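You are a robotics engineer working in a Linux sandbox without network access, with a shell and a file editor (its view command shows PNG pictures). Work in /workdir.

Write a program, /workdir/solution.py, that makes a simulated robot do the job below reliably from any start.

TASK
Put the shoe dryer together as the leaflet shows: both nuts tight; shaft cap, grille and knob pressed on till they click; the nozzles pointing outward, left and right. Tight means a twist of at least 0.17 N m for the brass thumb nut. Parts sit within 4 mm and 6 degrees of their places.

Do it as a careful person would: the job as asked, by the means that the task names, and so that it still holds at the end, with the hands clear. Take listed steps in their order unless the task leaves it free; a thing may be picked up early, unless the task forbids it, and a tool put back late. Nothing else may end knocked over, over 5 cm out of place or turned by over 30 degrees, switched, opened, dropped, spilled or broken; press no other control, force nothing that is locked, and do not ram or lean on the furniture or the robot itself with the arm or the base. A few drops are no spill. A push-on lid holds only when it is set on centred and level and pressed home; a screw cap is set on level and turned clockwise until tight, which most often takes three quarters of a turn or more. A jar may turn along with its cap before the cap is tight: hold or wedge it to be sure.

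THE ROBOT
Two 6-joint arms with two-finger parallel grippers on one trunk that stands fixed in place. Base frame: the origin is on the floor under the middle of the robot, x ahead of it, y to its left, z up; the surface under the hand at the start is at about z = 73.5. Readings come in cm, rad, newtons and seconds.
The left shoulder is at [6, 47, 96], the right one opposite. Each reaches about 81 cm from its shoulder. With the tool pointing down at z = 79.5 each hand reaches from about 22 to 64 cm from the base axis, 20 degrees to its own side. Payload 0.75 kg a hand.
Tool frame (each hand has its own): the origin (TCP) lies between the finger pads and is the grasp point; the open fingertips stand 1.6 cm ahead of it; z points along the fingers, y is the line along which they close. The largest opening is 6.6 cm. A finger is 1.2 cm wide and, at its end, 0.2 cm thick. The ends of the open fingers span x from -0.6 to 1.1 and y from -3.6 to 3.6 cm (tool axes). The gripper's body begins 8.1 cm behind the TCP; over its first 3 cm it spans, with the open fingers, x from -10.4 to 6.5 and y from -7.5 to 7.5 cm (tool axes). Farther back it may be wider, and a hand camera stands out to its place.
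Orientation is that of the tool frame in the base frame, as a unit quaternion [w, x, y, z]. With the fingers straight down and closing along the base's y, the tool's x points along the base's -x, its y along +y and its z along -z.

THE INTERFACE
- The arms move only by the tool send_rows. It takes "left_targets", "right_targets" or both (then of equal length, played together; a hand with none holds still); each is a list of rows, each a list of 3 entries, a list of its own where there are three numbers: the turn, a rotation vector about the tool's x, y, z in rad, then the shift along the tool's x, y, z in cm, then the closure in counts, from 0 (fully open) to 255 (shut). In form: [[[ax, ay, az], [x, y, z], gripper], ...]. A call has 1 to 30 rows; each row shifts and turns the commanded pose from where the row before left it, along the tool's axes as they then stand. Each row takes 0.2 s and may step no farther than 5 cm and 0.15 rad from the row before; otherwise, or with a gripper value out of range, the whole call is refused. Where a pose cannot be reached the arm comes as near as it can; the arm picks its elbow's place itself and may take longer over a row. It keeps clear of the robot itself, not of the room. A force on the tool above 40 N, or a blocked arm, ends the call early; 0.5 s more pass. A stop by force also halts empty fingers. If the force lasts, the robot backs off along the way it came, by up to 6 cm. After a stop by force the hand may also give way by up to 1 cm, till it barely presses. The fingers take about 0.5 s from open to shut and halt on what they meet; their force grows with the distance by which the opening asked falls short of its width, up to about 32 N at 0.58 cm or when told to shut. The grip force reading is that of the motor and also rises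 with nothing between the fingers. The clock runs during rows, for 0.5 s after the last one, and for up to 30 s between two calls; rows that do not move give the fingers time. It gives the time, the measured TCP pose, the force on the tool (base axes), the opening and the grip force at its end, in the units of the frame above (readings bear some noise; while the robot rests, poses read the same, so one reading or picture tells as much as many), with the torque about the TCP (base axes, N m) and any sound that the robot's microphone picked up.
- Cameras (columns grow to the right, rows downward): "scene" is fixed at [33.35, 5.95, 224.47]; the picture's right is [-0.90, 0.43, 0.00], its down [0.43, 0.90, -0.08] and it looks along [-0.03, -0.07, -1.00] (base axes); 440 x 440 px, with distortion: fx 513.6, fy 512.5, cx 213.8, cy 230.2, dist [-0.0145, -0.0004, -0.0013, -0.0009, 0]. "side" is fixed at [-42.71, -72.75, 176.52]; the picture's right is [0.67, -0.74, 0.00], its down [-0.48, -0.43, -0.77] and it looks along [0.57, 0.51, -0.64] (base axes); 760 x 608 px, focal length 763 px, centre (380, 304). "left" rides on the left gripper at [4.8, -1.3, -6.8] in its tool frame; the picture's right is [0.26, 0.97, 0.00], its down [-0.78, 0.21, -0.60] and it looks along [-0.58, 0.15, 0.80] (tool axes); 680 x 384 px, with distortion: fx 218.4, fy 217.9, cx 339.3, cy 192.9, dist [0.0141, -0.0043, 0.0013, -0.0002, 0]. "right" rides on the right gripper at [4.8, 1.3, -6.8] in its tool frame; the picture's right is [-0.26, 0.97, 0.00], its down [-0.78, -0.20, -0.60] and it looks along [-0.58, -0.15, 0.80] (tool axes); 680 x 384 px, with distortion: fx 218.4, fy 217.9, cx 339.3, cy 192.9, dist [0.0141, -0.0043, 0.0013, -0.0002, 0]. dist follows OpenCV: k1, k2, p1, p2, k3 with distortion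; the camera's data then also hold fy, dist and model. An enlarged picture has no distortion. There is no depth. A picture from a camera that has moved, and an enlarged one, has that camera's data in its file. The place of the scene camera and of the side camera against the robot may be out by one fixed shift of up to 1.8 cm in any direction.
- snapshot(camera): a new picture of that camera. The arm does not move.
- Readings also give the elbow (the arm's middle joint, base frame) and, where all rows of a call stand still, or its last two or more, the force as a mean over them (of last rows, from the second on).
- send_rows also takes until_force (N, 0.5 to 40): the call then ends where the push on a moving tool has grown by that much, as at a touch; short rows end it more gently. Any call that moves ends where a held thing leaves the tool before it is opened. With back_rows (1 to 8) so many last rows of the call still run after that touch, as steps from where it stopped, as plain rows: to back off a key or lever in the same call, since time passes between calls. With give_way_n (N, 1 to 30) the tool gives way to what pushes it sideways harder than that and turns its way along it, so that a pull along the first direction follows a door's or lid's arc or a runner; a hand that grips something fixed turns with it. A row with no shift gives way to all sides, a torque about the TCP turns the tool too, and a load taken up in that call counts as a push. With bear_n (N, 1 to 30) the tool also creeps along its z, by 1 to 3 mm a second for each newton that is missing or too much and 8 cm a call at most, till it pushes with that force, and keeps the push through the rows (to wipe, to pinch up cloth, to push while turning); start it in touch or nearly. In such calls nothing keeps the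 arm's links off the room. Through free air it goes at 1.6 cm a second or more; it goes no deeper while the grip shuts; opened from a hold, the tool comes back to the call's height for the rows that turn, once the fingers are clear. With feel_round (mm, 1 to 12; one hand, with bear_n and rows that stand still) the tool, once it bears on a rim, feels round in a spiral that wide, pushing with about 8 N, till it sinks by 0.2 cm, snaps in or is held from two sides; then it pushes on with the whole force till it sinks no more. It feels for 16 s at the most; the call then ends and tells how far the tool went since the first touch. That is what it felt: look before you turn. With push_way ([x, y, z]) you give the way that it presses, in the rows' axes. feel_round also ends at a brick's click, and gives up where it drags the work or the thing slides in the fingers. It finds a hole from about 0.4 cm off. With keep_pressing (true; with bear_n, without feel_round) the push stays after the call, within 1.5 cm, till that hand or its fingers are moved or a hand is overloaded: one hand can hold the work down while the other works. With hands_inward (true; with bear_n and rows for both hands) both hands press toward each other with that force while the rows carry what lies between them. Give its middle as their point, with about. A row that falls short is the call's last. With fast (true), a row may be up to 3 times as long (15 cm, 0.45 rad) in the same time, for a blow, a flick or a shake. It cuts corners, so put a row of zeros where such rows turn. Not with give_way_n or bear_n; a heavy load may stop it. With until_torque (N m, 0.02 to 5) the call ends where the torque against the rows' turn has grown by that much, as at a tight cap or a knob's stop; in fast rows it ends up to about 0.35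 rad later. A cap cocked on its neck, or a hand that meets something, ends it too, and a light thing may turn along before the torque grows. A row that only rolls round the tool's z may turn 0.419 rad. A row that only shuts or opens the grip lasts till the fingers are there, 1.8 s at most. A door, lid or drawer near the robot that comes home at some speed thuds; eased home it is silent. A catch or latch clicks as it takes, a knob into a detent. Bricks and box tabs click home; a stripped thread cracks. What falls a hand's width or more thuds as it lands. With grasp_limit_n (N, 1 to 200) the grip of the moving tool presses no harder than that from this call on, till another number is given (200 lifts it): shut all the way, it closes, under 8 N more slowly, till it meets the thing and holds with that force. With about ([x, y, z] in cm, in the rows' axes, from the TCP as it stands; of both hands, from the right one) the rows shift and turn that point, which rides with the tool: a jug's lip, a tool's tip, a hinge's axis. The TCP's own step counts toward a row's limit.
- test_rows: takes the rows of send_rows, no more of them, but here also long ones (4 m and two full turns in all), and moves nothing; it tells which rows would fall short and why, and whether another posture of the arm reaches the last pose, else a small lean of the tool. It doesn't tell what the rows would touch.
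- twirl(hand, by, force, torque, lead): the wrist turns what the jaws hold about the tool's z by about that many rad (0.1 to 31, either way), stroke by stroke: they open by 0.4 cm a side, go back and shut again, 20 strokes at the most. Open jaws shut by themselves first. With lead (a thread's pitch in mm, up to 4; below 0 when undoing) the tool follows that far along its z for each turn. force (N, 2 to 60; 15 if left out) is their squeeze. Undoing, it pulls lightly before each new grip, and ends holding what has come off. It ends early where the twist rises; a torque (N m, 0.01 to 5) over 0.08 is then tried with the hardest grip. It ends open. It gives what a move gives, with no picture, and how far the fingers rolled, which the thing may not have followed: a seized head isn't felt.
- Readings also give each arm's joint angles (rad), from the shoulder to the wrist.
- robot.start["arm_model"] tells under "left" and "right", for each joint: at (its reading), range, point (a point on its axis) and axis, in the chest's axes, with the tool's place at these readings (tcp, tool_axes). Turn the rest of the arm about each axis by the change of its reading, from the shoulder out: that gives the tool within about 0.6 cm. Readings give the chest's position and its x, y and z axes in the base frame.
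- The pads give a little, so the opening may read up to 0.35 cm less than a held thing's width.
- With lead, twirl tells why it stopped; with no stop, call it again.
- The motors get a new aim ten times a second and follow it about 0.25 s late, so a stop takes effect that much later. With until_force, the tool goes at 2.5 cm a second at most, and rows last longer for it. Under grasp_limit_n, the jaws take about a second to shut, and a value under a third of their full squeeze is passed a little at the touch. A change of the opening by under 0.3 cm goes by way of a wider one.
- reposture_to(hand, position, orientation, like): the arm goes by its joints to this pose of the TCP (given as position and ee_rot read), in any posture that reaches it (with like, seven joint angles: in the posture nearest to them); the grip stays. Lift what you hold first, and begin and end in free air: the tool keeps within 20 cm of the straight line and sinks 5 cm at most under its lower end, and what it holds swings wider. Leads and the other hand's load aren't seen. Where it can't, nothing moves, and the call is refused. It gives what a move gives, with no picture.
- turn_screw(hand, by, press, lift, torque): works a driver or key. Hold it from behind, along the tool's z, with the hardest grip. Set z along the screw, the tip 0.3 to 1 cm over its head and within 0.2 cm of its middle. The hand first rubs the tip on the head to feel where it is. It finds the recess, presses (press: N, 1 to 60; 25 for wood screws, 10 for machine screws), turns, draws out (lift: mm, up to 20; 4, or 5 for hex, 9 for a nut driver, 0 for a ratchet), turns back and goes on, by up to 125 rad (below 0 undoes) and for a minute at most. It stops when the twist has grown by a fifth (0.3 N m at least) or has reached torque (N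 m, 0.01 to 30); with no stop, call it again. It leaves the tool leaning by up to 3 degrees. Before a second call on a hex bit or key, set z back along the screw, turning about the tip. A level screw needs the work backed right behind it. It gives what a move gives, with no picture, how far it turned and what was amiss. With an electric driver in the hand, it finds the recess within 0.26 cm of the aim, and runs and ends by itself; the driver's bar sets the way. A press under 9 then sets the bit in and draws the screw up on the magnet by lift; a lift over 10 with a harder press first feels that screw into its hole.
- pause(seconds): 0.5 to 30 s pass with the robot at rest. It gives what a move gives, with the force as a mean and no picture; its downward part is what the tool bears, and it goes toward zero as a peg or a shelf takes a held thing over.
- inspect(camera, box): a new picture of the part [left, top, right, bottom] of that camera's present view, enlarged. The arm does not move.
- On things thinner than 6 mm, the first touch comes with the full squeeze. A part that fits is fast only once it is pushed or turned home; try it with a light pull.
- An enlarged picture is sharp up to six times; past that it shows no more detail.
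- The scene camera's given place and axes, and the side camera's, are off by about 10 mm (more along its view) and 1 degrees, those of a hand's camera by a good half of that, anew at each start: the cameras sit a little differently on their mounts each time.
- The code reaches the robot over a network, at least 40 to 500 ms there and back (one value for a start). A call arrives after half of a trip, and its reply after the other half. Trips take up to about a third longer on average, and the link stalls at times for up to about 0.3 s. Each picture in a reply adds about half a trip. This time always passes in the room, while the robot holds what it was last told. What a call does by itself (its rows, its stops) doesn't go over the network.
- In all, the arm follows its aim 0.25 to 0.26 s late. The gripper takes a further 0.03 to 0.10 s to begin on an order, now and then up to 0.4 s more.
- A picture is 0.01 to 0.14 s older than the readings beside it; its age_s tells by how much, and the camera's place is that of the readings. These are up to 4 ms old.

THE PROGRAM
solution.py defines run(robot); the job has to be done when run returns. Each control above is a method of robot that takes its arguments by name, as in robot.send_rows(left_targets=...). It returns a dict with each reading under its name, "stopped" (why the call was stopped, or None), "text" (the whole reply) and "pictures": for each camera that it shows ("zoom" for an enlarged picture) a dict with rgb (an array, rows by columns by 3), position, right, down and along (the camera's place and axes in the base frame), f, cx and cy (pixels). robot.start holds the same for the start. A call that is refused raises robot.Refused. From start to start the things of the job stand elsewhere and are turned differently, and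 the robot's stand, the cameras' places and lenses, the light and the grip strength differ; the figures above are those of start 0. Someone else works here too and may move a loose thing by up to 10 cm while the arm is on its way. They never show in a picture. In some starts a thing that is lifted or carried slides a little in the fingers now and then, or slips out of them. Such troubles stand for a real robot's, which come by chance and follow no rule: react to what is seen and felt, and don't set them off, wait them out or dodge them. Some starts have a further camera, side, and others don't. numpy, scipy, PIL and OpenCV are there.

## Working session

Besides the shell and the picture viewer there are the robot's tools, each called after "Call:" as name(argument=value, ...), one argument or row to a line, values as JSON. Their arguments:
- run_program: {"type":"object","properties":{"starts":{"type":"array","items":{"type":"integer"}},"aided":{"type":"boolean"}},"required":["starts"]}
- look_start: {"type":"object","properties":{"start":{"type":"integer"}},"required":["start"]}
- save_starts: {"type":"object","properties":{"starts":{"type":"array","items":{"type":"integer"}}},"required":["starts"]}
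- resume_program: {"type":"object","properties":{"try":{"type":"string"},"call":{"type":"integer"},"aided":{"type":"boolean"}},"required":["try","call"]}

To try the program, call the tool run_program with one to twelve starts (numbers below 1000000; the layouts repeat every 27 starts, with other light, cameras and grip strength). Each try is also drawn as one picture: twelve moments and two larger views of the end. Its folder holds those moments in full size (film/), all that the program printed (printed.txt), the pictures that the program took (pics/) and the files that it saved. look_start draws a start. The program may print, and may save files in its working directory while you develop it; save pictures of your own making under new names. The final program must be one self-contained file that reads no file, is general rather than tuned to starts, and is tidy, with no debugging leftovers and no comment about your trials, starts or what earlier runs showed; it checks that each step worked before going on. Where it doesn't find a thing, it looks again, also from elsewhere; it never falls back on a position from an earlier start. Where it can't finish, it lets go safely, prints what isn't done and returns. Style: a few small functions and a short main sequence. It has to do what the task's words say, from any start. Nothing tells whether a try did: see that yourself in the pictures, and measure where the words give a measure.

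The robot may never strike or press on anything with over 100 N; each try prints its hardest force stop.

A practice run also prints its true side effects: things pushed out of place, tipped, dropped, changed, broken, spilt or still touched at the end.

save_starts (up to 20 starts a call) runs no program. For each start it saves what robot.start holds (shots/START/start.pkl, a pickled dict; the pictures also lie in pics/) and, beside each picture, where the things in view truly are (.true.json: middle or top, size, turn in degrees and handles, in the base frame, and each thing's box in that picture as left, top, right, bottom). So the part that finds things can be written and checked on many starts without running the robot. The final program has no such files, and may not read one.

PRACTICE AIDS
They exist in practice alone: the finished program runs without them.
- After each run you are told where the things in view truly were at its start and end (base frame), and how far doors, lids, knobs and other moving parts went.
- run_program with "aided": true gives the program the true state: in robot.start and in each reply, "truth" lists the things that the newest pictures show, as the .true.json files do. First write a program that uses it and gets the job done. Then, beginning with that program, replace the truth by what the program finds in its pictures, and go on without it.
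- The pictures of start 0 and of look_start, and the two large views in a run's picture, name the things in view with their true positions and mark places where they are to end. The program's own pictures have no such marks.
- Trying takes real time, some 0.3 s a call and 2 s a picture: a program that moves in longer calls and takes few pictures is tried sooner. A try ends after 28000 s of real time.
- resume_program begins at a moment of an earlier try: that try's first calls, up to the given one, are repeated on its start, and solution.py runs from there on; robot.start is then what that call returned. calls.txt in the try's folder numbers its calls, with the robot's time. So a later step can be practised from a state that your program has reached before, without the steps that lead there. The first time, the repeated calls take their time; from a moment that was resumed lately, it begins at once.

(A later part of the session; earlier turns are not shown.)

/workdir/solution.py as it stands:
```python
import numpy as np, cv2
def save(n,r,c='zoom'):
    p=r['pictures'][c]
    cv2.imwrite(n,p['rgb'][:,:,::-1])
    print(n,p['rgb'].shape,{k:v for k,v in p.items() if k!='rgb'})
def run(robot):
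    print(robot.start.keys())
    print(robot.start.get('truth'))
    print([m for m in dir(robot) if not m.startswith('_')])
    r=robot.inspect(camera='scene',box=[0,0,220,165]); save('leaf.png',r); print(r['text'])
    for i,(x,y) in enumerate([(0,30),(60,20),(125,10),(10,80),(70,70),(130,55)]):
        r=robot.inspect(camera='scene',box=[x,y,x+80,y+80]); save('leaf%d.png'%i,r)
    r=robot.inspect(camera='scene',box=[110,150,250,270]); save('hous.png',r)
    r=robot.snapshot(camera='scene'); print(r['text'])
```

View /workdir/v/a.png

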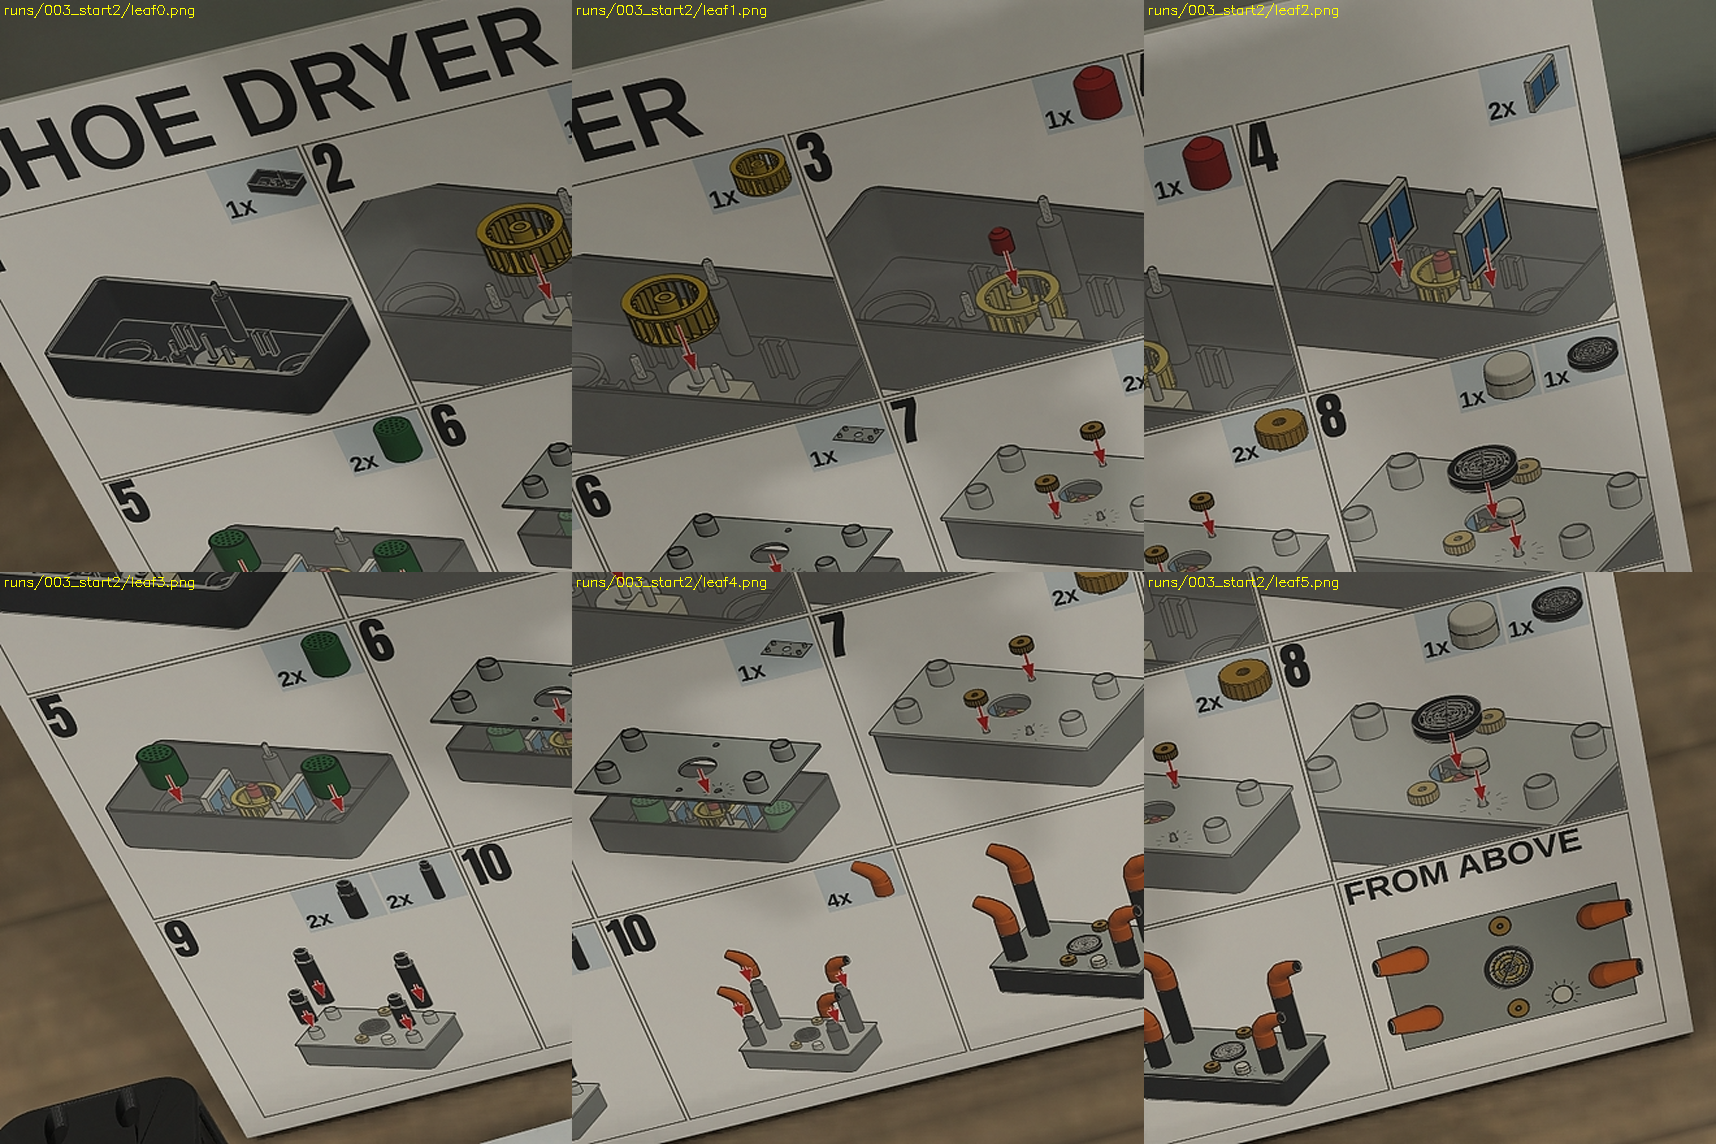

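View /workdir/runs/003_start2/film.png

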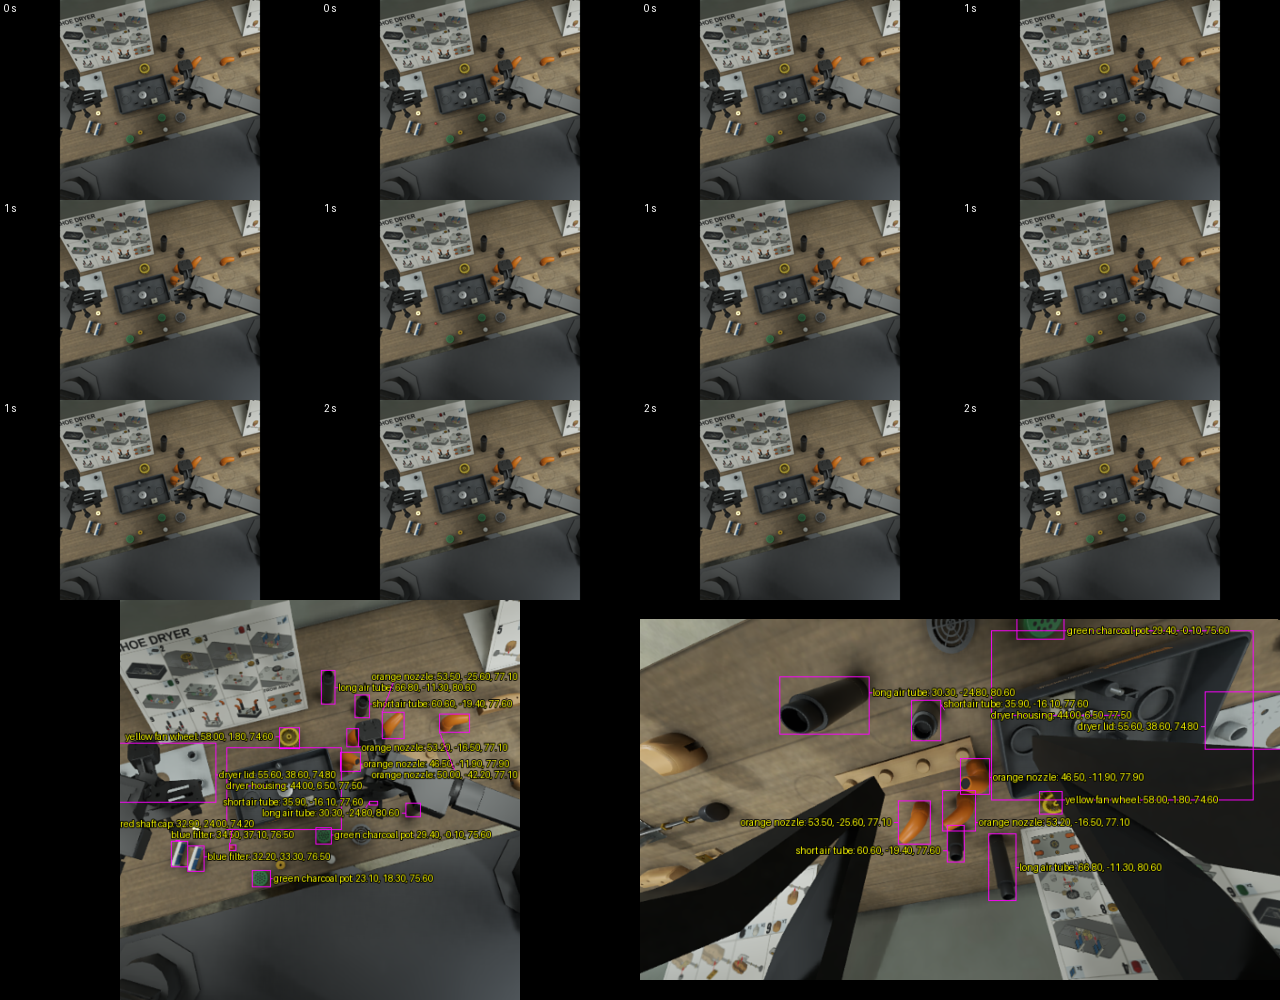

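```bash
cd /workdir; cat > truth.py <<'EOF'
import json,glob,pickle,numpy as np
def things(s):
    best={}
    for f in glob.glob(f'shots/{s}/pics/*.true.json'):
        for t in json.load(open(f))['things']:
            best[(t['name'],tuple(t['centre']))]=t
    return list(best.values())
if __name__=='__main__':
  for s in range(27):
    T=things(s); d=pickle.load(open(f'shots/{s}/start.pkl','rb'))
    def g(n): return ' '.join('(%.0f,%.0f%s)'%(t['centre'][0],t['centre'][1],(',%d'%t['yaw']) if n in('dryer h','dryer l','blue') else '') for t in T if t['name'].startswith(n))
    h=[t for t in T if t['name']=='dryer housing'][0]
    print(s,len(T),'z',h['foot_top_z'][0],'H',g('dryer h'),'L',g('dryer l'),'F',g('blue'),'fan',g('yellow'),'cap',g('red'),'pot',g('green'),'lt',g('long'),'st',g('short'),'nz',g('orange'))
  for s in range(27):
    d=pickle.load(open(f'shots/{s}/start.pkl','rb')); p=d['pictures']
    print(s,d['chest position'],np.round(d['arm_model']['left']['point'][1],1),p['scene']['position'],p['scene']['f'],p['scene']['rgb'].shape[:2],'side' in p and p['side']['position'],p['left']['f'],p['right']['f'],d['left_position'],d['right_position'])
EOF
python3 truth.py
```

```text
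0 16 z 73.5 H (42,-5,-83) L (49,27,-86) F (26,39,-4) (26,35,-4) fan (27,-5) cap (31,19) pot (34,24) (26,22) lt (61,-32) (55,-24) st (26,-29) (62,-14) nz (42,-23) (34,-25) (32,-44) (59,-49)
1 16 z 73.5 H (50,-9,-94) L (51,22,-84) F (35,35,-16) (34,31,-16) fan (35,-10) cap (29,-3) pot (34,13) (35,-1) lt (71,-29) (64,-36) st (73,-46) (64,-24) nz (30,-22) (40,-37) (48,-40) (47,-64)
2 16 z 73.5 H (44,6,-90) L (56,39,-89) F (34,37,-31) (32,33,-31) fan (58,2) cap (33,24) pot (29,-0) (23,18) lt (30,-25) (67,-11) st (61,-19) (36,-16) nz (46,-12) (53,-16) (54,-26) (50,-42)
3 16 z 73.5 H (52,2,120) L (54,34,-76) F (37,46,-26) (35,42,-26) fan (32,10) cap (36,-4) pot (30,26) (38,22) lt (35,-29) (36,-40) st (42,-50) (53,-47) nz (49,-19) (41,-20) (49,-30) (67,-37)
4 16 z 73.5 H (39,-9,177) L (48,18,82) F (32,36,-11) (31,31,-11) fan (20,12) cap (35,12) pot (30,20) (26,4) lt (53,-31) (59,-26) st (68,-46) (28,-33) nz (37,-22) (36,-31) (55,-41) (37,-43)
5 16 z 73.5 H (46,-2,-86) L (50,30,91) F (31,29,1) (31,24,1) fan (31,5) cap (59,5) pot (35,43) (39,17) lt (31,-38) (43,-51) st (31,-16) (32,-27) nz (58,-20) (42,-34) (44,-43) (54,-40)
6 16 z 73.5 H (44,2,-90) L (51,35,-92) F (30,41,-15) (29,37,-15) fan (26,15) cap (56,18) pot (28,2) (34,22) lt (57,-18) (52,-26) st (30,-7) (56,1) nz (34,-16) (43,-23) (35,-40) (56,-43)
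7 16 z 73.5 H (42,1,-79) L (50,36,93) F (34,44,11) (35,39,11) fan (35,23) cap (49,-21) pot (34,32) (27,27) lt (36,-24) (27,-27) st (69,-25) (58,0) nz (59,-16) (70,-16) (44,-35) (64,-37)
8 16 z 73.5 H (44,-3,-87) L (57,28,91) F (33,40,7) (34,36,7) fan (29,-10) cap (40,14) pot (57,7) (34,17) lt (63,-55) (35,-22) st (60,-7) (72,-23) nz (51,-21) (50,-28) (51,-38) (51,-49)
9 16 z 73.5 H (46,-5,92) L (45,32,-86) F (28,38,11) (29,34,11) fan (28,1) cap (26,21) pot (24,-12) (32,26) lt (57,-36) (51,-53) st (50,-25) (28,-40) nz (38,-24) (34,-31) (44,-35) (58,-46)
10 16 z 73.5 H (49,3,-87) L (50,36,-86) F (33,40,-6) (33,36,-6) fan (30,14) cap (30,-14) pot (34,-7) (29,6) lt (61,-19) (61,-0) st (41,-43) (73,-16) nz (40,-19) (53,-22) (63,-29) (61,-38)
11 16 z 73.5 H (49,-8,-90) L (51,21,-86) F (35,36,14) (36,31,14) fan (36,-8) cap (63,-5) pot (33,24) (32,14) lt (35,-41) (47,-59) st (65,-15) (59,-26) nz (43,-27) (41,-33) (45,-45) (32,-51)
12 16 z 73.5 H (45,2,-92) L (53,34,-98) F (39,45,-3) (38,41,-3) fan (62,4) cap (29,-3) pot (33,22) (37,32) lt (72,-22) (37,-25) st (37,-32) (61,-20) nz (48,-19) (49,-26) (37,-40) (64,-43)
13 16 z 73.5 H (44,6,-90) L (47,40,-99) F (32,46,1) (32,41,1) fan (30,16) cap (54,-10) pot (27,29) (25,55) lt (50,-38) (52,-44) st (55,2) (25,-32) nz (57,-16) (30,-13) (31,-34) (36,-35)
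14 16 z 73.5 H (48,-10,-89) L (55,20,-89) F (42,26,-18) (40,22,-18) fan (33,-6) cap (32,24) pot (32,8) (61,-10) lt (73,-44) (66,-26) st (59,-31) (29,-34) nz (41,-34) (66,-40) (43,-45) (34,-41)
15 16 z 73.5 H (50,-2,98) L (48,28,95) F (27,38,10) (28,33,10) fan (35,8) cap (25,0) pot (31,-6) (26,11) lt (26,-43) (29,-15) st (70,-21) (55,-24) nz (39,-24) (51,-32) (71,-30) (50,-46)
16 16 z 73.5 H (55,12,-84) L (55,46,84) F (38,48,16) (40,43,16) fan (40,13) cap (43,25) pot (42,58) (36,-2) lt (72,-8) (50,-35) st (42,0) (62,-12) nz (39,-13) (65,-23) (40,-22) (33,-25)
17 16 z 73.5 H (44,6,-90) L (46,40,-101) F (29,45,-3) (29,41,-3) fan (26,25) cap (32,21) pot (28,34) (23,12) lt (65,-13) (69,-34) st (61,-29) (30,4) nz (46,-15) (29,-10) (30,-19) (41,-39)
18 16 z 73.5 H (54,1,93) L (50,32,-82) F (36,38,-27) (34,34,-27) fan (30,15) cap (34,-2) pot (37,4) (36,-12) lt (44,-45) (33,-23) st (69,-35) (74,-22) nz (47,-18) (43,-26) (48,-34) (54,-48)
19 16 z 73.5 H (39,6,-90) L (42,39,-71) F (24,40,3) (24,36,3) fan (22,19) cap (20,-6) pot (22,50) (54,6) lt (50,-23) (21,-23) st (29,-30) (56,-10) nz (53,-18) (37,-19) (37,-26) (46,-40)
20 16 z 73.5 H (43,3,-94) L (46,33,-83) F (31,42,-21) (29,38,-21) fan (27,9) cap (30,-8) pot (30,20) (58,8) lt (73,-24) (64,-37) st (26,-19) (57,-7) nz (42,-18) (62,-21) (52,-37) (41,-45)
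21 16 z 73.5 H (54,-2,-89) L (51,28,-91) F (37,39,3) (37,35,3) fan (39,10) cap (34,-12) pot (38,16) (30,28) lt (32,-40) (52,-53) st (70,-25) (71,-46) nz (56,-28) (47,-29) (56,-45) (34,-51)
22 16 z 73.5 H (46,-8,179) L (51,18,-89) F (34,30,0) (34,25,0) fan (26,-0) cap (25,8) pot (32,15) (36,7) lt (52,-62) (54,-28) st (53,-44) (34,-23) nz (37,-30) (50,-37) (33,-46) (32,-55)
23 16 z 73.5 H (44,6,-90) L (52,37,-100) F (33,36,25) (35,32,25) fan (28,5) cap (24,-6) pot (36,47) (32,-3) lt (52,-30) (29,-20) st (61,-41) (61,-6) nz (40,-12) (42,-20) (29,-30) (34,-39)
24 16 z 73.5 H (49,-7,-90) L (57,25,-81) F (31,29,30) (33,25,30) fan (32,4) cap (43,14) pot (35,-5) (43,36) lt (38,-28) (33,-38) st (36,-22) (77,-36) nz (63,-20) (48,-32) (46,-39) (54,-57)
25 16 z 73.5 H (59,-9,-87) L (60,26,-91) F (47,33,-13) (46,29,-13) fan (37,6) cap (40,-6) pot (46,16) (38,-21) lt (69,-57) (73,-48) st (72,-24) (65,-44) nz (40,-30) (68,-38) (45,-37) (42,-56)
26 16 z 73.5 H (50,-4,-174) L (58,35,-104) F (37,31,26) (39,27,26) fan (50,11) cap (39,11) pot (58,11) (30,27) lt (46,-47) (60,-44) st (31,-4) (67,-19) nz (36,-20) (55,-27) (47,-32) (38,-49)
0 [-0.0, 0.01, 96.02] [ 6. 47.  0.] [ 33.35   5.95 224.47] 513.6 (440, 440) [-42.71 -72.75 176.52] 218.4 218.4 [34.07, 9.62, 98.45] [36.69, -20.04, 100.48]
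1 [0.01, 0.0, 96.0] [ 6. 47.  0.] [  2.42   1.04 220.78] 545.7 (440, 440) [  80.54 -104.28  186.5 ] 218.4 218.4 [34.95, 5.61, 98.78] [36.1, -39.18, 100.78]
2 [0.0, 0.0, 96.0] [ 6. 47.  0.] [ 19.91   3.27 184.87] 455.4 (440, 440) [ 19.23  82.1  140.51] 218.4 218.4 [39.08, 27.65, 102.74] [33.39, -11.83, 100.69]
3 [0.0, 0.01, 95.98] [ 6. 47.  0.] [ 56.41   7.36 185.8 ] 345.1 (440, 440) [  -0.22 -124.73  201.74] 218.4 218.4 [32.61, 13.87, 105.69] [31.43, -16.35, 105.41]
4 [-0.02, 0.0, 96.0] [ 6. 47.  0.] [ 21.22  -7.33 185.54] 379.6 (440, 440) [-24.71 -88.25 174.8 ] 218.4 218.4 [28.78, 3.72, 105.38] [42.68, -37.53, 103.06]
5 [-0.01, -0.03, 96.0] [ 6. 47.  0.] [ 40.74  10.08 184.41] 398.9 (440, 440) [-28.6   94.61 213.06] 218.4 218.4 [34.93, 5.64, 95.94] [37.8, -30.22, 103.01]
6 [0.0, 0.0, 96.01] [ 6. 47.  0.] [  3.89   3.89 185.29] 379.5 (440, 440) [ 61.49  78.5  144.62] 218.4 218.4 [33.23, 12.33, 104.48] [31.79, -15.66, 103.91]
7 [0.01, 0.0, 96.01] [ 6. 47.  0.] [ 56.11   3.21 187.21] 394.5 (440, 440) [-36.36 -92.76 212.94] 218.4 218.4 [32.58, 13.99, 104.68] [26.66, -11.4, 107.23]
8 [0.01, -0.01, 96.01] [ 6. 47.  0.] [ 41.61   3.25 188.21] 356.0 (440, 440) [  1.85 -87.33 188.95] 218.4 218.4 [28.79, 3.88, 105.18] [42.65, -33.89, 105.33]
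9 [0.01, -0.02, 96.0] [ 6. 47.  0.] [  9.25   2.28 185.94] 417.3 (440, 440) [  3.43 -84.8  138.54] 218.4 218.4 [28.93, 2.32, 104.24] [33.64, -24.87, 104.73]
10 [0.02, -0.01, 96.0] [ 6. 47.  0.] [ 28.53  36.76 177.37] 386.1 (440, 440) [ 10.73  76.83 138.69] 218.4 218.4 [26.72, 11.45, 108.66] [33.06, -12.61, 99.09]
11 [0.0, -0.01, 96.01] [ 6. 47.  0.] [  9.49   2.56 183.71] 396.6 (440, 440) [ 76.24  41.28 166.3 ] 218.4 218.4 [35.29, 2.95, 95.87] [44.71, -37.39, 99.04]
12 [-0.01, 0.0, 96.0] [ 6. 47.  0.] [ 17.36 -10.26 185.18] 391.3 (440, 440) [ 74.8  -49.54 169.83] 218.4 218.4 [34.09, 9.67, 102.69] [32.74, -13.55, 101.75]
13 [0.02, -0.01, 96.0] [ 6. 47.  0.] [ 35.52  -2.65 189.52] 383.0 (440, 440) [ -9.36 129.74 202.85] 218.4 218.4 [31.99, 15.17, 106.25] [26.7, -11.35, 108.06]
14 [0.01, -0.01, 96.0] [ 6. 47.  0.] [ 11.9   -4.94 213.85] 546.3 (440, 440) [ 49.78  70.7  138.87] 218.4 218.4 [35.36, 2.08, 98.38] [38.75, -33.04, 105.48]
15 [0.01, -0.01, 96.02] [ 6. 47.  0.] [ 12.28 -12.38 180.07] 348.8 (440, 440) [ 52.51 -72.47 151.85] 218.4 218.4 [30.96, 17.22, 108.65] [27.39, -9.55, 105.79]
16 [0.0, 0.0, 96.01] [ 6. 47.  0.] [ -3.92  21.63 212.53] 535.0 (440, 440) [ 32.82  87.83 145.48] 218.4 218.4 [44.81, 32.42, 102.49] [33.79, -10.6, 100.44]
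17 [0.0, -0.0, 95.99] [ 6. 47.  0.] [  4.55   2.06 182.77] 448.0 (440, 440) [ 50.35 -74.58 142.77] 218.4 218.4 [38.17, 17.18, 98.38] [27.07, -10.46, 106.13]
18 [0.01, -0.01, 96.0] [ 6. 47.  0.] [  6.71  -2.99 178.78] 379.3 (440, 440) [ 81.33  45.58 163.22] 218.4 218.4 [34.7, 7.09, 100.46] [43.27, -30.15, 100.47]
19 [0.01, 0.01, 96.0] [ 6. 47.  0.] [ 11.04  -6.11 184.41] 361.5 (440, 440) [ 69.67  63.25 157.25] 218.4 218.4 [32.01, 15.18, 101.7] [28.22, -6.66, 104.99]
20 [-0.0, 0.01, 96.0] [ 6. 47.  0.] [ 16.12  -8.47 181.86] 337.5 (440, 440) [ 54.8   70.91 150.62] 218.4 218.4 [34.01, 9.96, 103.36] [37.09, -19.29, 103.1]
21 [0.0, -0.0, 96.0] [ 6. 47.  0.] [ 16.56 -77.64 196.65] 539.2 (440, 440) [ 73.3  -73.28 151.07] 218.4 218.4 [35.21, 3.58, 95.81] [42.93, -30.88, 99.26]
22 [0.02, -0.01, 96.0] [ 6. 47.  0.] [ 67.37  43.42 157.32] 396.9 (440, 440) [-23.1   54.56 180.39] 218.4 218.4 [34.79, 6.54, 96.08] [38.89, -29.86, 100.98]
23 [0.01, 0.0, 96.0] [ 6. 47.  0.] [ 12.97  24.48 185.67] 395.2 (440, 440) [ 76.19 -53.18 161.09] 218.4 218.4 [31.87, 15.59, 102.79] [32.24, -14.68, 106.77]
24 [0.0, -0.01, 95.99] [ 6. 47.  0.] [ 20.07  -3.49 183.8 ] 421.8 (440, 440) [ 75.14 -71.3  157.25] 218.4 218.4 [34.73, 7.14, 102.7] [41.51, -38.23, 101.7]
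25 [-0.01, 0.0, 96.01] [ 6. 47.  0.] [ -2.19   3.76 214.71] 539.9 (440, 440) [ 25.37  69.24 144.48] 218.4 218.4 [28.94, 2.37, 104.96] [43.53, -38.88, 99.92]
26 [0.01, -0.01, 96.0] [ 6. 47.  0.] [  8.88  31.13 214.72] 579.9 (440, 440) [ 26.34  75.65 146.86] 218.4 218.4 [28.64, 4.61, 104.85] [38.61, -29.5, 106.83]
```

View /workdir/runs/003_start2/hous.png

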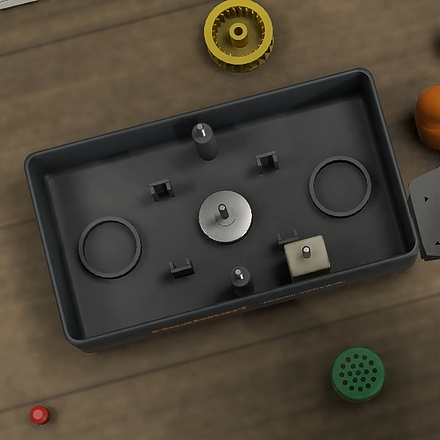

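```bash
cd /workdir; cat > ex.py <<'EOF'
import numpy as np, cv2, time, pickle
from scipy.spatial.transform import Rotation as Rot
np.set_printoptions(precision=2,suppress=True,linewidth=200)
def quat(q): return Rot.from_quat([q[1],q[2],q[3],q[0]]).as_matrix()
def down(yaw=0,tilt=0):
    return (Rot.from_euler('z',yaw,degrees=True)*Rot.from_euler('y',180-tilt,degrees=True)).as_matrix()
class Arm:
    def __init__(s,robot,name):
        s.robot=robot; s.name=name; s.r=robot.start; s.p,s.R=s.pose(); s.g=0
    def pose(s): return np.array(s.r[s.name+'_position']),quat(s.r[s.name+'_ee_rot'])
    def rows(s,p,R,g,step=4,n=None):
        rv=Rot.from_matrix(s.R.T@R).as_rotvec()
        n=n or int(max(1,np.ceil(np.linalg.norm(p-s.p)/step),np.ceil(np.linalg.norm(rv)/0.14)))
        out=[];Rc=s.R
        for i in range(n):
            out.append([list(map(float,rv/n)),list(map(float,Rc.T@(p-s.p)/n)),int(g)])
            Rc=Rc@Rot.from_rotvec(rv/n).as_matrix()
        return out
    def go(s,p=None,R=None,g=None,step=4,n=None,quiet=False,**kw):
        p=s.p if p is None else np.array(p,float); R=s.R if R is None else R
        if g is not None: s.g=g
        rows=s.rows(p,R,s.g,step,n)
        t=time.time()
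        for i in range(0,len(rows),30):
            s.r=s.robot.send_rows(**{s.name+'_targets':rows[i:i+30]},**kw)
        s.p,s.R=p,R
        if not quiet: s.say('%.1fs'%(time.time()-t))
        return s.r
    def say(s,x=''):
        pm,Rm=s.pose(); r=s.r;n=s.name
        print(n,'cmd',s.p,'err',pm-s.p,'rot',np.degrees(Rot.from_matrix(Rm@s.R.T).as_rotvec()),'F',r[n+'_contact_force'],'w',r[n+'_grip_width'],r[n+'_grasp_force'],r['stopped'],'t',r['clock'],x)
def save(n,r,c='zoom'):
    p=r['pictures'][c]
    cv2.imwrite(n+'.png',p['rgb'][:,:,::-1]); pickle.dump(dict(p,truth=r.get('truth'),r={k:v for k,v in r.items() if k not in('pictures','truth')}),open(n+'.pkl','wb'))
EOF
cat ex.py > solution.py; cat >> solution.py <<'EOF'
def run(robot):
    import os; print(os.getcwd(),os.cpu_count(),os.path.exists('/workdir/ex.py'))
    L=Arm(robot,'left');R=Arm(robot,'right')
    r=L.go([25,65,105],down(0)); print(r['text']); print(r['pictures'].keys())
    r=R.go([25,-65,105],down(0))
    for i in range(3): R.go()
    for i in range(8): R.go(R.p+[0.1,0,0])
    for i in range(8): R.go(R.p+[-0.1,0,0])
    for i in range(6): R.go(R.p+[0,0,0.2])
    t=time.time(); r=robot.snapshot(camera='scene'); print(time.time()-t); save('scene',r,'scene'); print(time.time()-t)
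    t=time.time(); r=robot.inspect(camera='right',box=[240,100,440,300]); print(time.time()-t,r['text']); save('z',r); print(time.time()-t,r['pictures']['zoom']['rgb'].shape)
    t=time.time(); r=robot.inspect(camera='right',box=[0,0,680,384]); print(time.time()-t,r['text']); save('z2',r); print(time.time()-t,r['pictures']['zoom']['rgb'].shape)
    t=time.time(); r=robot.pause(seconds=0.5); print(time.time()-t,r['text'])
    t=time.time(); r=robot.test_rows(right_targets=[[[0,0,0],[-60,0,0],0]]); print(time.time()-t,r)
EOF
```

```text
(no output)
```

Call:
run_program(
  starts=[2],
)

```text
start 2: the program ran to its end; ended at 28 s after 32 calls; force stops 0; side effects: none; picture: runs/004_start2/film.png
truly, at the start (base frame, cm): dryer housing middle [44.0, 6.5, 77.5], turned -90.0 degrees; yellow fan wheel middle [58.0, 1.8, 74.6], turned -73.0 degrees; blue filter middle [34.5, 37.1, 76.5], turned -31.0 degrees; green charcoal pot middle [29.4, -0.1, 75.6], turned -158.0 degrees; blue filter middle [32.2, 33.3, 76.5], turned -31.0 degrees; green charcoal pot middle [23.1, 18.3, 75.6], turned 163.0 degrees; dryer lid middle [55.6, 38.6, 74.8], turned -89.0 degrees; long air tube middle [30.3, -24.8, 80.6], turned 1.0 degrees; orange nozzle middle [46.5, -11.9, 77.9], turned -145.0 degrees; long air tube middle [66.8, -11.3, 80.6], turned 71.0 degrees; orange nozzle middle [53.2, -16.5, 77.1], turned -80.0 degrees; short air tube middle [60.6, -19.4, 77.6], turned -15.0 degrees; orange nozzle middle [53.5, -25.6, 77.1], turned -64.0 degrees; short air tube middle [35.9, -16.1, 77.6], turned 123.0 degrees; orange nozzle middle [50.0, -42.2, 77.1], turned -108.0 degrees; red shaft cap middle [32.9, 24.0, 74.2], turned -63.0 degrees
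truly, at the end (base frame, cm): dryer housing middle [44.0, 6.5, 77.5], turned -90.0 degrees; yellow fan wheel middle [58.0, 1.8, 74.6], turned -73.0 degrees; blue filter middle [34.5, 37.1, 76.5], turned -31.0 degrees; green charcoal pot middle [29.4, -0.1, 75.6], turned -158.0 degrees; blue filter middle [32.2, 33.3, 76.5], turned -31.0 degrees; green charcoal pot middle [23.1, 18.3, 75.6], turned 163.0 degrees; dryer lid middle [55.6, 38.6, 74.8], turned -89.0 degrees; long air tube middle [30.3, -24.8, 80.6], turned 1.0 degrees; orange nozzle middle [46.5, -11.9, 77.9], turned -145.0 degrees; long air tube middle [66.8, -11.3, 80.6], turned 71.0 degrees; orange nozzle middle [53.2, -16.5, 77.1], turned -80.0 degrees; short air tube middle [60.6, -19.4, 77.6], turned -15.0 degrees; orange nozzle middle [53.5, -25.6, 77.1], turned -64.0 degrees; short air tube middle [35.9, -16.1, 77.6], turned 123.0 degrees; orange nozzle middle [50.0, -42.2, 77.1], turned -108.0 degrees; red shaft cap middle [32.9, 24.0, 74.2], turned -63.0 degrees
0.4s
right cmd [ 25.2 -65.  105. ] err [ 0.11 -0.12 -0.54] rot [1.38 0.11 0.11] F [2.0, -0.6, 1.6] w 6.61 0.0 None t 19.7 0.3s
right cmd [ 25.1 -65.  105. ] err [ 0.12 -0.18 -0.52] rot [1.38 0.11 0.11] F [2.3, -2.9, 0.7] w 6.61 0.1 None t 20.6 0.3s
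right cmd [ 25. -65. 105.] err [ 0.2  -0.17 -0.54] rot [1.38 0.11 0.11] F [2.0, -1.1, 1.4] w 6.61 0.1 None t 21.4 0.3s
right cmd [ 25.  -65.  105.2] err [ 0.06 -0.12 -0.74] rot [1.72 0.46 0.11] F [1.2, -1.0, -0.2] w 6.61 0.0 None t 22.2 0.3s
right cmd [ 25.  -65.  105.4] err [-0.02 -0.08 -0.94] rot [1.83 0.46 0.11] F [0.4, 0.2, -1.0] w 6.61 0.1 None t 23.0 0.3s
right cmd [ 25.  -65.  105.6] err [-0.09 -0.04 -1.05] rot [1.95 0.69 0.11] F [0.1, 0.9, -2.5] w 6.61 0.1 None t 23.8 0.6s
right cmd [ 25.  -65.  105.8] err [-0.1  -0.02 -1.08] rot [2.06 0.8  0.11] F [-0.6, 0.3, -1.4] w 6.61 0.1 None t 24.6 0.3s
right cmd [ 25. -65. 106.] err [-0.07 -0.02 -0.97] rot [1.95 0.69 0.11] F [1.0, 0.1, -1.7] w 6.61 0.1 None t 25.4 0.3s
right cmd [ 25.  -65.  106.2] err [-0.06 -0.06 -0.96] rot [1.95 0.57 0.11] F [-0.1, 1.1, -2.0] w 6.61 0.2 None t 26.2 0.3s
0.6309244632720947
0.6439769268035889
0.5863418579101562 1.93 times; it has an f, cx and cy of its own
0.6039080619812012 (385, 680, 3)
0.4999206066131592 1.00 times; it has an f, cx and cy of its own
0.5202946662902832 (385, 680, 3)
0.3960120677947998 clock: 27.8
left_position: [24.82, 64.83, 105.13]
left_ee_rot: [0.006, 0.0, 1.0, -0.006]
left_contact_force: [-0.3, -1.1, -0.7]
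left_mean force: [-0.87, -0.48, 0.03]
left_moment: [0.04, -0.02, 0.0]
left_grip_width: 6.6
left_grasp_force: 0.0
left_joint angles: [-0.771, -0.328, 0.0, 1.939, 0.017, 1.531, -0.771]
left_elbow: [3.24, 44.31, 126.42]
right_position: [24.95, -65.08, 105.29]
right_ee_rot: [-0.005, -0.001, 1.0, 0.017]
right_contact_force: [0.6, -0.3, -1.8]
right_mean force: [0.2, 0.58, -2.2]
right_moment: [-0.07, -0.05, -0.02]
right_grip_width: 6.61
right_grasp_force: 0.0
right_joint angles: [-0.773, -0.3, 0.0, 1.909, 0.016, 1.562, -0.777]
right_elbow: [3.73, -44.63, 126.54]
chest position: [0.0, 0.0, 96.0]
chest axes: [[1.0, 0.0, 0.0], [0.0, 1.0, 0.0], [0.0, 0.0, 1.0]]
0.14265823364257812 {'stopped': None, 'text': 'right hand would fall short: row 1 (row 1: the arm is stretched; short by 29.5 cm and 0.0 rad; no clear posture reaches the last pose from here)', 'right hand would fall short': 'row 1 (row 1: the arm is stretched; short by 29.5 cm and 0.0 rad; no clear posture reaches the last pose from here)', 'pictures': {}}
```

```bash
cd /workdir; d=$(ls -d runs/* | tail -1); cat $d/printed.txt; ls $d/pics | wc -l
```

```text
/workdir/runs/004_start2 2 True
left cmd [ 25.  65. 105.] err [-0.21 -0.45 -0.04] rot [-0.69 -0.46 -0.34] F [-1.6, -2.8, -1.8] w 6.6 0.0 None t 2.7 1.0s
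clock: 2.7
left_position: [24.79, 64.55, 104.96]
left_ee_rot: [0.004, 0.003, 1.0, -0.006]
left_contact_force: [-1.6, -2.8, -1.8]
left_moment: [0.07, -0.06, 0.0]
left_grip_width: 6.6
left_grasp_force: 0.0
left_joint angles: [-0.763, -0.333, 0.0, 1.951, 0.014, 1.527, -0.768]
left_elbow: [2.83, 44.24, 126.3]
right_position: [33.39, -11.81, 100.71]
right_ee_rot: [-0.004, 0.0, 1.0, -0.005]
right_contact_force: [-0.3, -0.8, -0.8]
right_moment: [0.06, -0.06, -0.01]
right_grip_width: 6.61
right_grasp_force: 0.0
right_joint angles: [0.909, 0.312, 0.0, 1.325, 0.0, 1.517, 0.908]
right_elbow: [15.62, -35.29, 122.55]
left joints allow a turn about the tool's z of: [2.269, -3.84]
chest position: [0.0, 0.0, 96.0]
chest axes: [[1.0, 0.0, 0.0], [0.0, 1.0, 0.0], [0.0, 0.0, 1.0]]
dict_keys([])
right cmd [ 25. -65. 105.] err [-0.36  0.26 -0.74] rot [1.49 0.34 0.23] F [-2.1, 2.3, -1.0] w 6.61 0.1 None t 6.1 1.2s
right cmd [ 25. -65. 105.] err [-0.43  0.1  -0.7 ] rot [1.49 0.34 0.11] F [-2.0, 1.7, -1.9] w 6.61 0.1 None t 6.9 0.5s
right cmd [ 25. -65. 105.] err [-0.41  0.08 -0.7 ] rot [1.49 0.23 0.11] F [-2.7, 2.4, -1.6] w 6.61 0.1 None t 7.7 0.3s
right cmd [ 25. -65. 105.] err [-0.39  0.06 -0.68] rot [1.38 0.23 0.11] F [-0.8, 2.5, -1.1] w 6.61 0.0 None t 8.5 0.3s
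right cmd [ 25.1 -65.  105. ] err [-0.39 -0.01 -0.62] rot [1.38 0.11 0.11] F [-1.3, 1.5, -2.8] w 6.61 0.1 None t 9.3 0.3s
right cmd [ 25.2 -65.  105. ] err [-0.4   0.   -0.59] rot [1.26 0.11 0.11] F [-2.0, 1.9, -2.3] w 6.61 0.1 None t 10.1 0.3s
right cmd [ 25.3 -65.  105. ] err [-0.45  0.05 -0.58] rot [1.26 0.11 0.11] F [-1.1, 1.8, -2.4] w 6.61 0.1 None t 10.9 0.3s
right cmd [ 25.4 -65.  105. ] err [-0.37  0.04 -0.58] rot [1.38 0.11 0.11] F [-2.0, 1.7, -2.4] w 6.61 0.0 None t 11.7 0.3s
right cmd [ 25.5 -65.  105. ] err [-0.42  0.06 -0.5 ] rot [1.26 0.   0.23] F [-2.1, 0.8, -1.6] w 6.61 0.0 None t 12.5 0.5s
right cmd [ 25.6 -65.  105. ] err [-0.41  0.02 -0.55] rot [1.26 0.11 0.23] F [-1.9, 1.8, -1.2] w 6.61 0.0 None t 13.3 0.3s
right cmd [ 25.7 -65.  105. ] err [-0.4   0.09 -0.54] rot [1.26 0.11 0.23] F [-2.3, 1.0, -3.0] w 6.61 0.0 None t 14.1 0.3s
right cmd [ 25.8 -65.  105. ] err [-0.37  0.02 -0.55] rot [1.38 0.11 0.23] F [-1.9, 2.3, -1.8] w 6.61 0.0 None t 14.9 0.3s
right cmd [ 25.7 -65.  105. ] err [-0.24  0.02 -0.53] rot [1.38 0.11 0.23] F [-2.2, 1.3, -1.9] w 6.61 0.0 None t 15.7 0.3s
right cmd [ 25.6 -65.  105. ] err [-0.13  0.02 -0.52] rot [1.26 0.11 0.23] F [-0.9, 1.0, -0.9] w 6.61 0.1 None t 16.5 0.3s
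right cmd [ 25.5 -65.  105. ] err [-0.02  0.02 -0.51] rot [1.26 0.11 0.23] F [-0.6, 1.4, -1.1] w 6.61 0.0 None t 17.3 0.3s
right cmd [ 25.4 -65.  105. ] err [ 0.03 -0.03 -0.51] rot [1.26 0.11 0.11] F [0.4, -0.7, -0.4] w 6.61 0.0 None t 18.1 0.6s
right cmd [ 25.3 -65.  105. ] err [ 0.06 -0.09 -0.53] rot [1.26 0.11 0.11] F [0.3, -0.7, -0.1] w 6.61 0.0 None t 18.9 0.4s
right cmd [ 25.2 -65.  105. ] err [ 0.11 -0.12 -0.54] rot [1.38 0.11 0.11] F [2.0, -0.6, 1.6] w 6.61 0.0 None t 19.7 0.3s
right cmd [ 25.1 -65.  105. ] err [ 0.12 -0.18 -0.52] rot [1.38 0.11 0.11] F [2.3, -2.9, 0.7] w 6.61 0.1 None t 20.6 0.3s
right cmd [ 25. -65. 105.] err [ 0.2  -0.17 -0.54] rot [1.38 0.11 0.11] F [2.0, -1.1, 1.4] w 6.61 0.1 None t 21.4 0.3s
right cmd [ 25.  -65.  105.2] err [ 0.06 -0.12 -0.74] rot [1.72 0.46 0.11] F [1.2, -1.0, -0.2] w 6.61 0.0 None t 22.2 0.3s
right cmd [ 25.  -65.  105.4] err [-0.02 -0.08 -0.94] rot [1.83 0.46 0.11] F [0.4, 0.2, -1.0] w 6.61 0.1 None t 23.0 0.3s
right cmd [ 25.  -65.  105.6] err [-0.09 -0.04 -1.05] rot [1.95 0.69 0.11] F [0.1, 0.9, -2.5] w 6.61 0.1 None t 23.8 0.6s
right cmd [ 25.  -65.  105.8] err [-0.1  -0.02 -1.08] rot [2.06 0.8  0.11] F [-0.6, 0.3, -1.4] w 6.61 0.1 None t 24.6 0.3s
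right cmd [ 25. -65. 106.] err [-0.07 -0.02 -0.97] rot [1.95 0.69 0.11] F [1.0, 0.1, -1.7] w 6.61 0.1 None t 25.4 0.3s
right cmd [ 25.  -65.  106.2] err [-0.06 -0.06 -0.96] rot [1.95 0.57 0.11] F [-0.1, 1.1, -2.0] w 6.61 0.2 None t 26.2 0.3s
0.6309244632720947
0.6439769268035889
0.5863418579101562 1.93 times; it has an f, cx and cy of its own
0.6039080619812012 (385, 680, 3)
0.4999206066131592 1.00 times; it has an f, cx and cy of its own
0.5202946662902832 (385, 680, 3)
0.3960120677947998 clock: 27.8
left_position: [24.82, 64.83, 105.13]
left_ee_rot: [0.006, 0.0, 1.0, -0.006]
left_contact_force: [-0.3, -1.1, -0.7]
left_mean force: [-0.87, -0.48, 0.03]
left_moment: [0.04, -0.02, 0.0]
left_grip_width: 6.6
left_grasp_force: 0.0
left_joint angles: [-0.771, -0.328, 0.0, 1.939, 0.017, 1.531, -0.771]
left_elbow: [3.24, 44.31, 126.42]
right_position: [24.95, -65.08, 105.29]
right_ee_rot: [-0.005, -0.001, 1.0, 0.017]
right_contact_force: [0.6, -0.3, -1.8]
right_mean force: [0.2, 0.58, -2.2]
right_moment: [-0.07, -0.05, -0.02]
right_grip_width: 6.61
right_grasp_force: 0.0
right_joint angles: [-0.773, -0.3, 0.0, 1.909, 0.016, 1.562, -0.777]
right_elbow: [3.73, -44.63, 126.54]
chest position: [0.0, 0.0, 96.0]
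chest axes: [[1.0, 0.0, 0.0], [0.0, 1.0, 0.0], [0.0, 0.0, 1.0]]
0.14265823364257812 {'stopped': None, 'text': 'right hand would fall short: row 1 (row 1: the arm is stretched; short by 29.5 cm and 0.0 rad; no clear posture reaches the last pose from here)', 'right hand would fall short': 'row 1 (row 1: the arm is stretched; short by 29.5 cm and 0.0 rad; no clear posture reaches the last pose from here)', 'pictures': {}}
14
```

```bash
cd /workdir; cat >> ex.py <<'EOF'
def proj(p,X):
    d=np.array(X,float)-p['position']; z=d@p['along']
    return np.array([p['cx']+p['f']*(d@p['right'])/z,p['cy']+p.get('fy',p['f'])*(d@p['down'])/z])
def zoom(robot,cam,p,X,rad,name):
    u=proj(p,X); h,w=p['rgb'].shape[:2]
    s=rad*p['f']/((np.array(X)-p['position'])@p['along'])
    a=s*w/h
    box=[max(0,u[0]-a),max(0,u[1]-s),min(w,u[0]+a),min(h,u[1]+s)]
    r=robot.inspect(camera=cam,box=[int(round(b)) for b in box]); save(name,r); return r
EOF
cat ex.py > solution.py; cat >> solution.py <<'EOF'
def run(robot):
    L=Arm(robot,'left');R=Arm(robot,'right')
    r=L.go([25,65,105],down(0))
    r=R.go([25,-65,105],down(0))
    r=robot.snapshot(camera='scene'); save('scene',r,'scene'); ps=r['pictures']['scene']
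    r=robot.snapshot(camera='side'); save('side',r,'side'); pd=r['pictures']['side']
    for n,X,rad in [('h',(44,6.5,77),16),('h1',(44,6.5,77),9),('lid',(55.6,38.6,74),16),('fil',(33,35,76),9),('small',(30,15,74),12),('small2',(27,-5,74),10),('rack',(46,-22,75),14),('fan',(58,2,75),9)]:
        zoom(robot,'scene',ps,X,rad,'sc_'+n); zoom(robot,'side',pd,X,rad*.6,'sd_'+n)
    for i,(p,yaw) in enumerate([((42,6.5,90),0),((42,6.5,86),-60),((50,38,86),0),((30,34,86),0),((30,20,82),0),((26,10,82),0)]):
        L.go(p,down(yaw)); r=robot.snapshot(camera='left'); save('l%d'%i,r,'left')
        L.go(L.p+[0,0,8])
    L.go([25,65,105],down(0))
    for i,(p,yaw) in enumerate([((24,-10,82),0),((44,-20,92),0)]):
        R.go(np.r_[p[:2],100],down(yaw));R.go(p,down(yaw)); r=robot.snapshot(camera='right'); save('r%d'%i,r,'right')
        R.go(np.r_[p[:2],100])
    for g in (128,255):
        R.go(g=g,n=4); r=robot.snapshot(camera='right'); save('g%d'%g,r,'right')
EOF
```

```text
(no output)
```

Call:
run_program(
  starts=[2],
  aided=true,
)

```text
start 2: the program ran to its end; ended at 48 s after 51 calls; force stops 0; side effects: none; picture: runs/005_start2/film.png
truly, at the start (base frame, cm): dryer housing middle [44.0, 6.5, 77.5], turned -90.0 degrees; yellow fan wheel middle [58.0, 1.8, 74.6], turned -73.0 degrees; blue filter middle [34.5, 37.1, 76.5], turned -31.0 degrees; green charcoal pot middle [29.4, -0.1, 75.6], turned -158.0 degrees; blue filter middle [32.2, 33.3, 76.5], turned -31.0 degrees; green charcoal pot middle [23.1, 18.3, 75.6], turned 163.0 degrees; dryer lid middle [55.6, 38.6, 74.8], turned -89.0 degrees; long air tube middle [30.3, -24.8, 80.6], turned 1.0 degrees; orange nozzle middle [46.5, -11.9, 77.9], turned -145.0 degrees;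 long air tube middle [66.8, -11.3, 80.6], turned 71.0 degrees; orange nozzle middle [53.2, -16.5, 77.1], turned -80.0 degrees; short air tube middle [60.6, -19.4, 77.6], turned -15.0 degrees; orange nozzle middle [53.5, -25.6, 77.1], turned -64.0 degrees; short air tube middle [35.9, -16.1, 77.6], turned 123.0 degrees; orange nozzle middle [50.0, -42.2, 77.1], turned -108.0 degrees; red shaft cap middle [32.9, 24.0, 74.2], turned -63.0 degrees
truly, at the end (base frame, cm): dryer housing middle [44.0, 6.5, 77.5], turned -90.0 degrees; yellow fan wheel middle [58.0, 1.8, 74.6], turned -73.0 degrees; blue filter middle [34.5, 37.1, 76.5], turned -31.0 degrees; green charcoal pot middle [29.4, -0.1, 75.6], turned -158.0 degrees; blue filter middle [32.2, 33.3, 76.5], turned -31.0 degrees; green charcoal pot middle [23.1, 18.3, 75.6], turned 163.0 degrees; dryer lid middle [55.6, 38.6, 74.8], turned -89.0 degrees; long air tube middle [30.3, -24.8, 80.6], turned 1.0 degrees; orange nozzle middle [46.5, -11.9, 77.9], turned -145.0 degrees; long air tube middle [66.8, -11.3, 80.6], turned 71.0 degrees; orange nozzle middle [53.2, -16.5, 77.1], turned -80.0 degrees; short air tube middle [60.6, -19.4, 77.6], turned -15.0 degrees; orange nozzle middle [53.5, -25.6, 77.1], turned -64.0 degrees; short air tube middle [35.9, -16.1, 77.6], turned 123.0 degrees; orange nozzle middle [50.0, -42.2, 77.1], turned -108.0 degrees; red shaft cap middle [32.9, 24.0, 74.2], turned -63.0 degrees

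left cmd [42.   6.5 90. ] err [-0.3   0.17  0.21] rot [ 0.34 -0.34 -0.11] F [-4.0, 3.9, -0.8] w 6.6 0.1 None t 13.3 1.3s
left cmd [42.   6.5 98. ] err [-0.16 -0.03  0.05] rot [ 0.34 -0.34  0.  ] F [-5.2, 6.2, -2.5] w 6.6 0.1 None t 14.5 0.4s
left cmd [42.   6.5 86. ] err [ 0.13 -0.07  0.66] rot [-0.05 -0.77  0.25] F [0.7, -0.9, 2.5] w 6.6 0.1 None t 16.8 0.8s
left cmd [42.   6.5 94. ] err [-0.2   0.28 -2.39] rot [2.12 1.16 0.1 ] F [0.2, 0.3, -1.7] w 6.6 0.1 None t 18.0 0.4s
left cmd [50. 38. 86.] err [-0.18 -0.32 -0.2 ] rot [ 0.    0.34 -0.46] F [3.8, -0.5, 0.2] w 6.6 0.2 None t 20.4 0.8s
left cmd [50. 38. 94.] err [-0.39 -0.08 -1.39] rot [ 0.23  1.83 -0.23] F [-0.7, 0.5, -2.1] w 6.6 0.1 None t 21.6 0.4s
left cmd [30. 34. 86.] err [ 0.35 -0.07 -0.06] rot [0.23 0.46 0.11] F [3.1, -1.3, -1.2] w 6.6 0.0 None t 23.4 0.6s
left cmd [30. 34. 94.] err [-0.29  0.08 -0.75] rot [0.46 0.8  0.11] F [-0.5, 0.6, -2.3] w 6.6 0.1 None t 24.6 0.4s
left cmd [30. 20. 82.] err [0.01 0.29 0.47] rot [ 0.34 -0.23  0.11] F [-1.6, 2.6, 0.4] w 6.6 0.0 None t 26.2 0.6s
left cmd [30. 20. 90.] err [-0.25  0.23 -0.95] rot [1.38 0.57 0.11] F [-0.3, 0.6, -1.8] w 6.6 0.0 None t 27.4 0.5s
left cmd [26. 10. 82.] err [0.04 0.44 0.3 ] rot [ 0.57 -0.46  0.11] F [-0.9, 3.0, 1.2] w 6.6 0.0 None t 28.8 0.7s
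left cmd [26. 10. 90.] err [-0.05  0.38 -1.4 ] rot [2.06 0.34 0.11] F [-0.8, 0.3, -2.5] w 6.6 0.0 None t 29.9 0.5s
left cmd [ 25.  65. 105.] err [-0.46 -0.25 -0.2 ] rot [-0.69 -0.57 -0.11] F [-2.0, -1.6, -2.4] w 6.6 0.2 None t 33.5 1.2s
right cmd [ 24. -10. 100.] err [-0.11 -0.46  0.1 ] rot [ 0.46 -0.11  0.11] F [-1.6, -3.0, -1.7] w 6.61 0.1 None t 37.0 1.4s
right cmd [ 24. -10.  82.] err [-0.07  0.27  0.89] rot [ 0.69 -0.34  0.23] F [0.4, -0.5, 0.9] w 6.61 0.1 None t 38.6 0.7s
right cmd [ 24. -10. 100.] err [ 0.05 -0.09 -0.99] rot [-1.38  0.46 -0.23] F [-0.6, -0.6, -1.5] w 6.61 0.1 None t 40.4 0.8s
right cmd [ 44. -20. 100.] err [-0.34 -0.06  0.35] rot [0.34 0.   0.  ] F [-3.4, -3.2, -1.9] w 6.61 0.0 None t 42.2 0.6s
right cmd [ 44. -20.  92.] err [0.13 0.25 0.75] rot [ 0.57 -0.34  0.11] F [1.3, 0.4, 2.0] w 6.61 0.1 None t 43.2 0.4s
right cmd [ 44. -20. 100.] err [ 0.02  0.09 -1.53] rot [-0.8  1.6 -0. ] F [-0.7, -0.3, -1.3] w 6.61 0.0 None t 44.4 0.5s
right cmd [ 44. -20. 100.] err [ 0.05  0.1  -1.35] rot [-0.69  1.49 -0.  ] F [2.0, 0.8, -0.9] w 3.31 0.0 None t 46.0 0.8s
right cmd [ 44. -20. 100.] err [ 0.11  0.11 -1.26] rot [-0.69  1.38 -0.  ] F [0.2, -0.8, -2.4] w 0.0 25.5 None t 47.8 0.9s
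```

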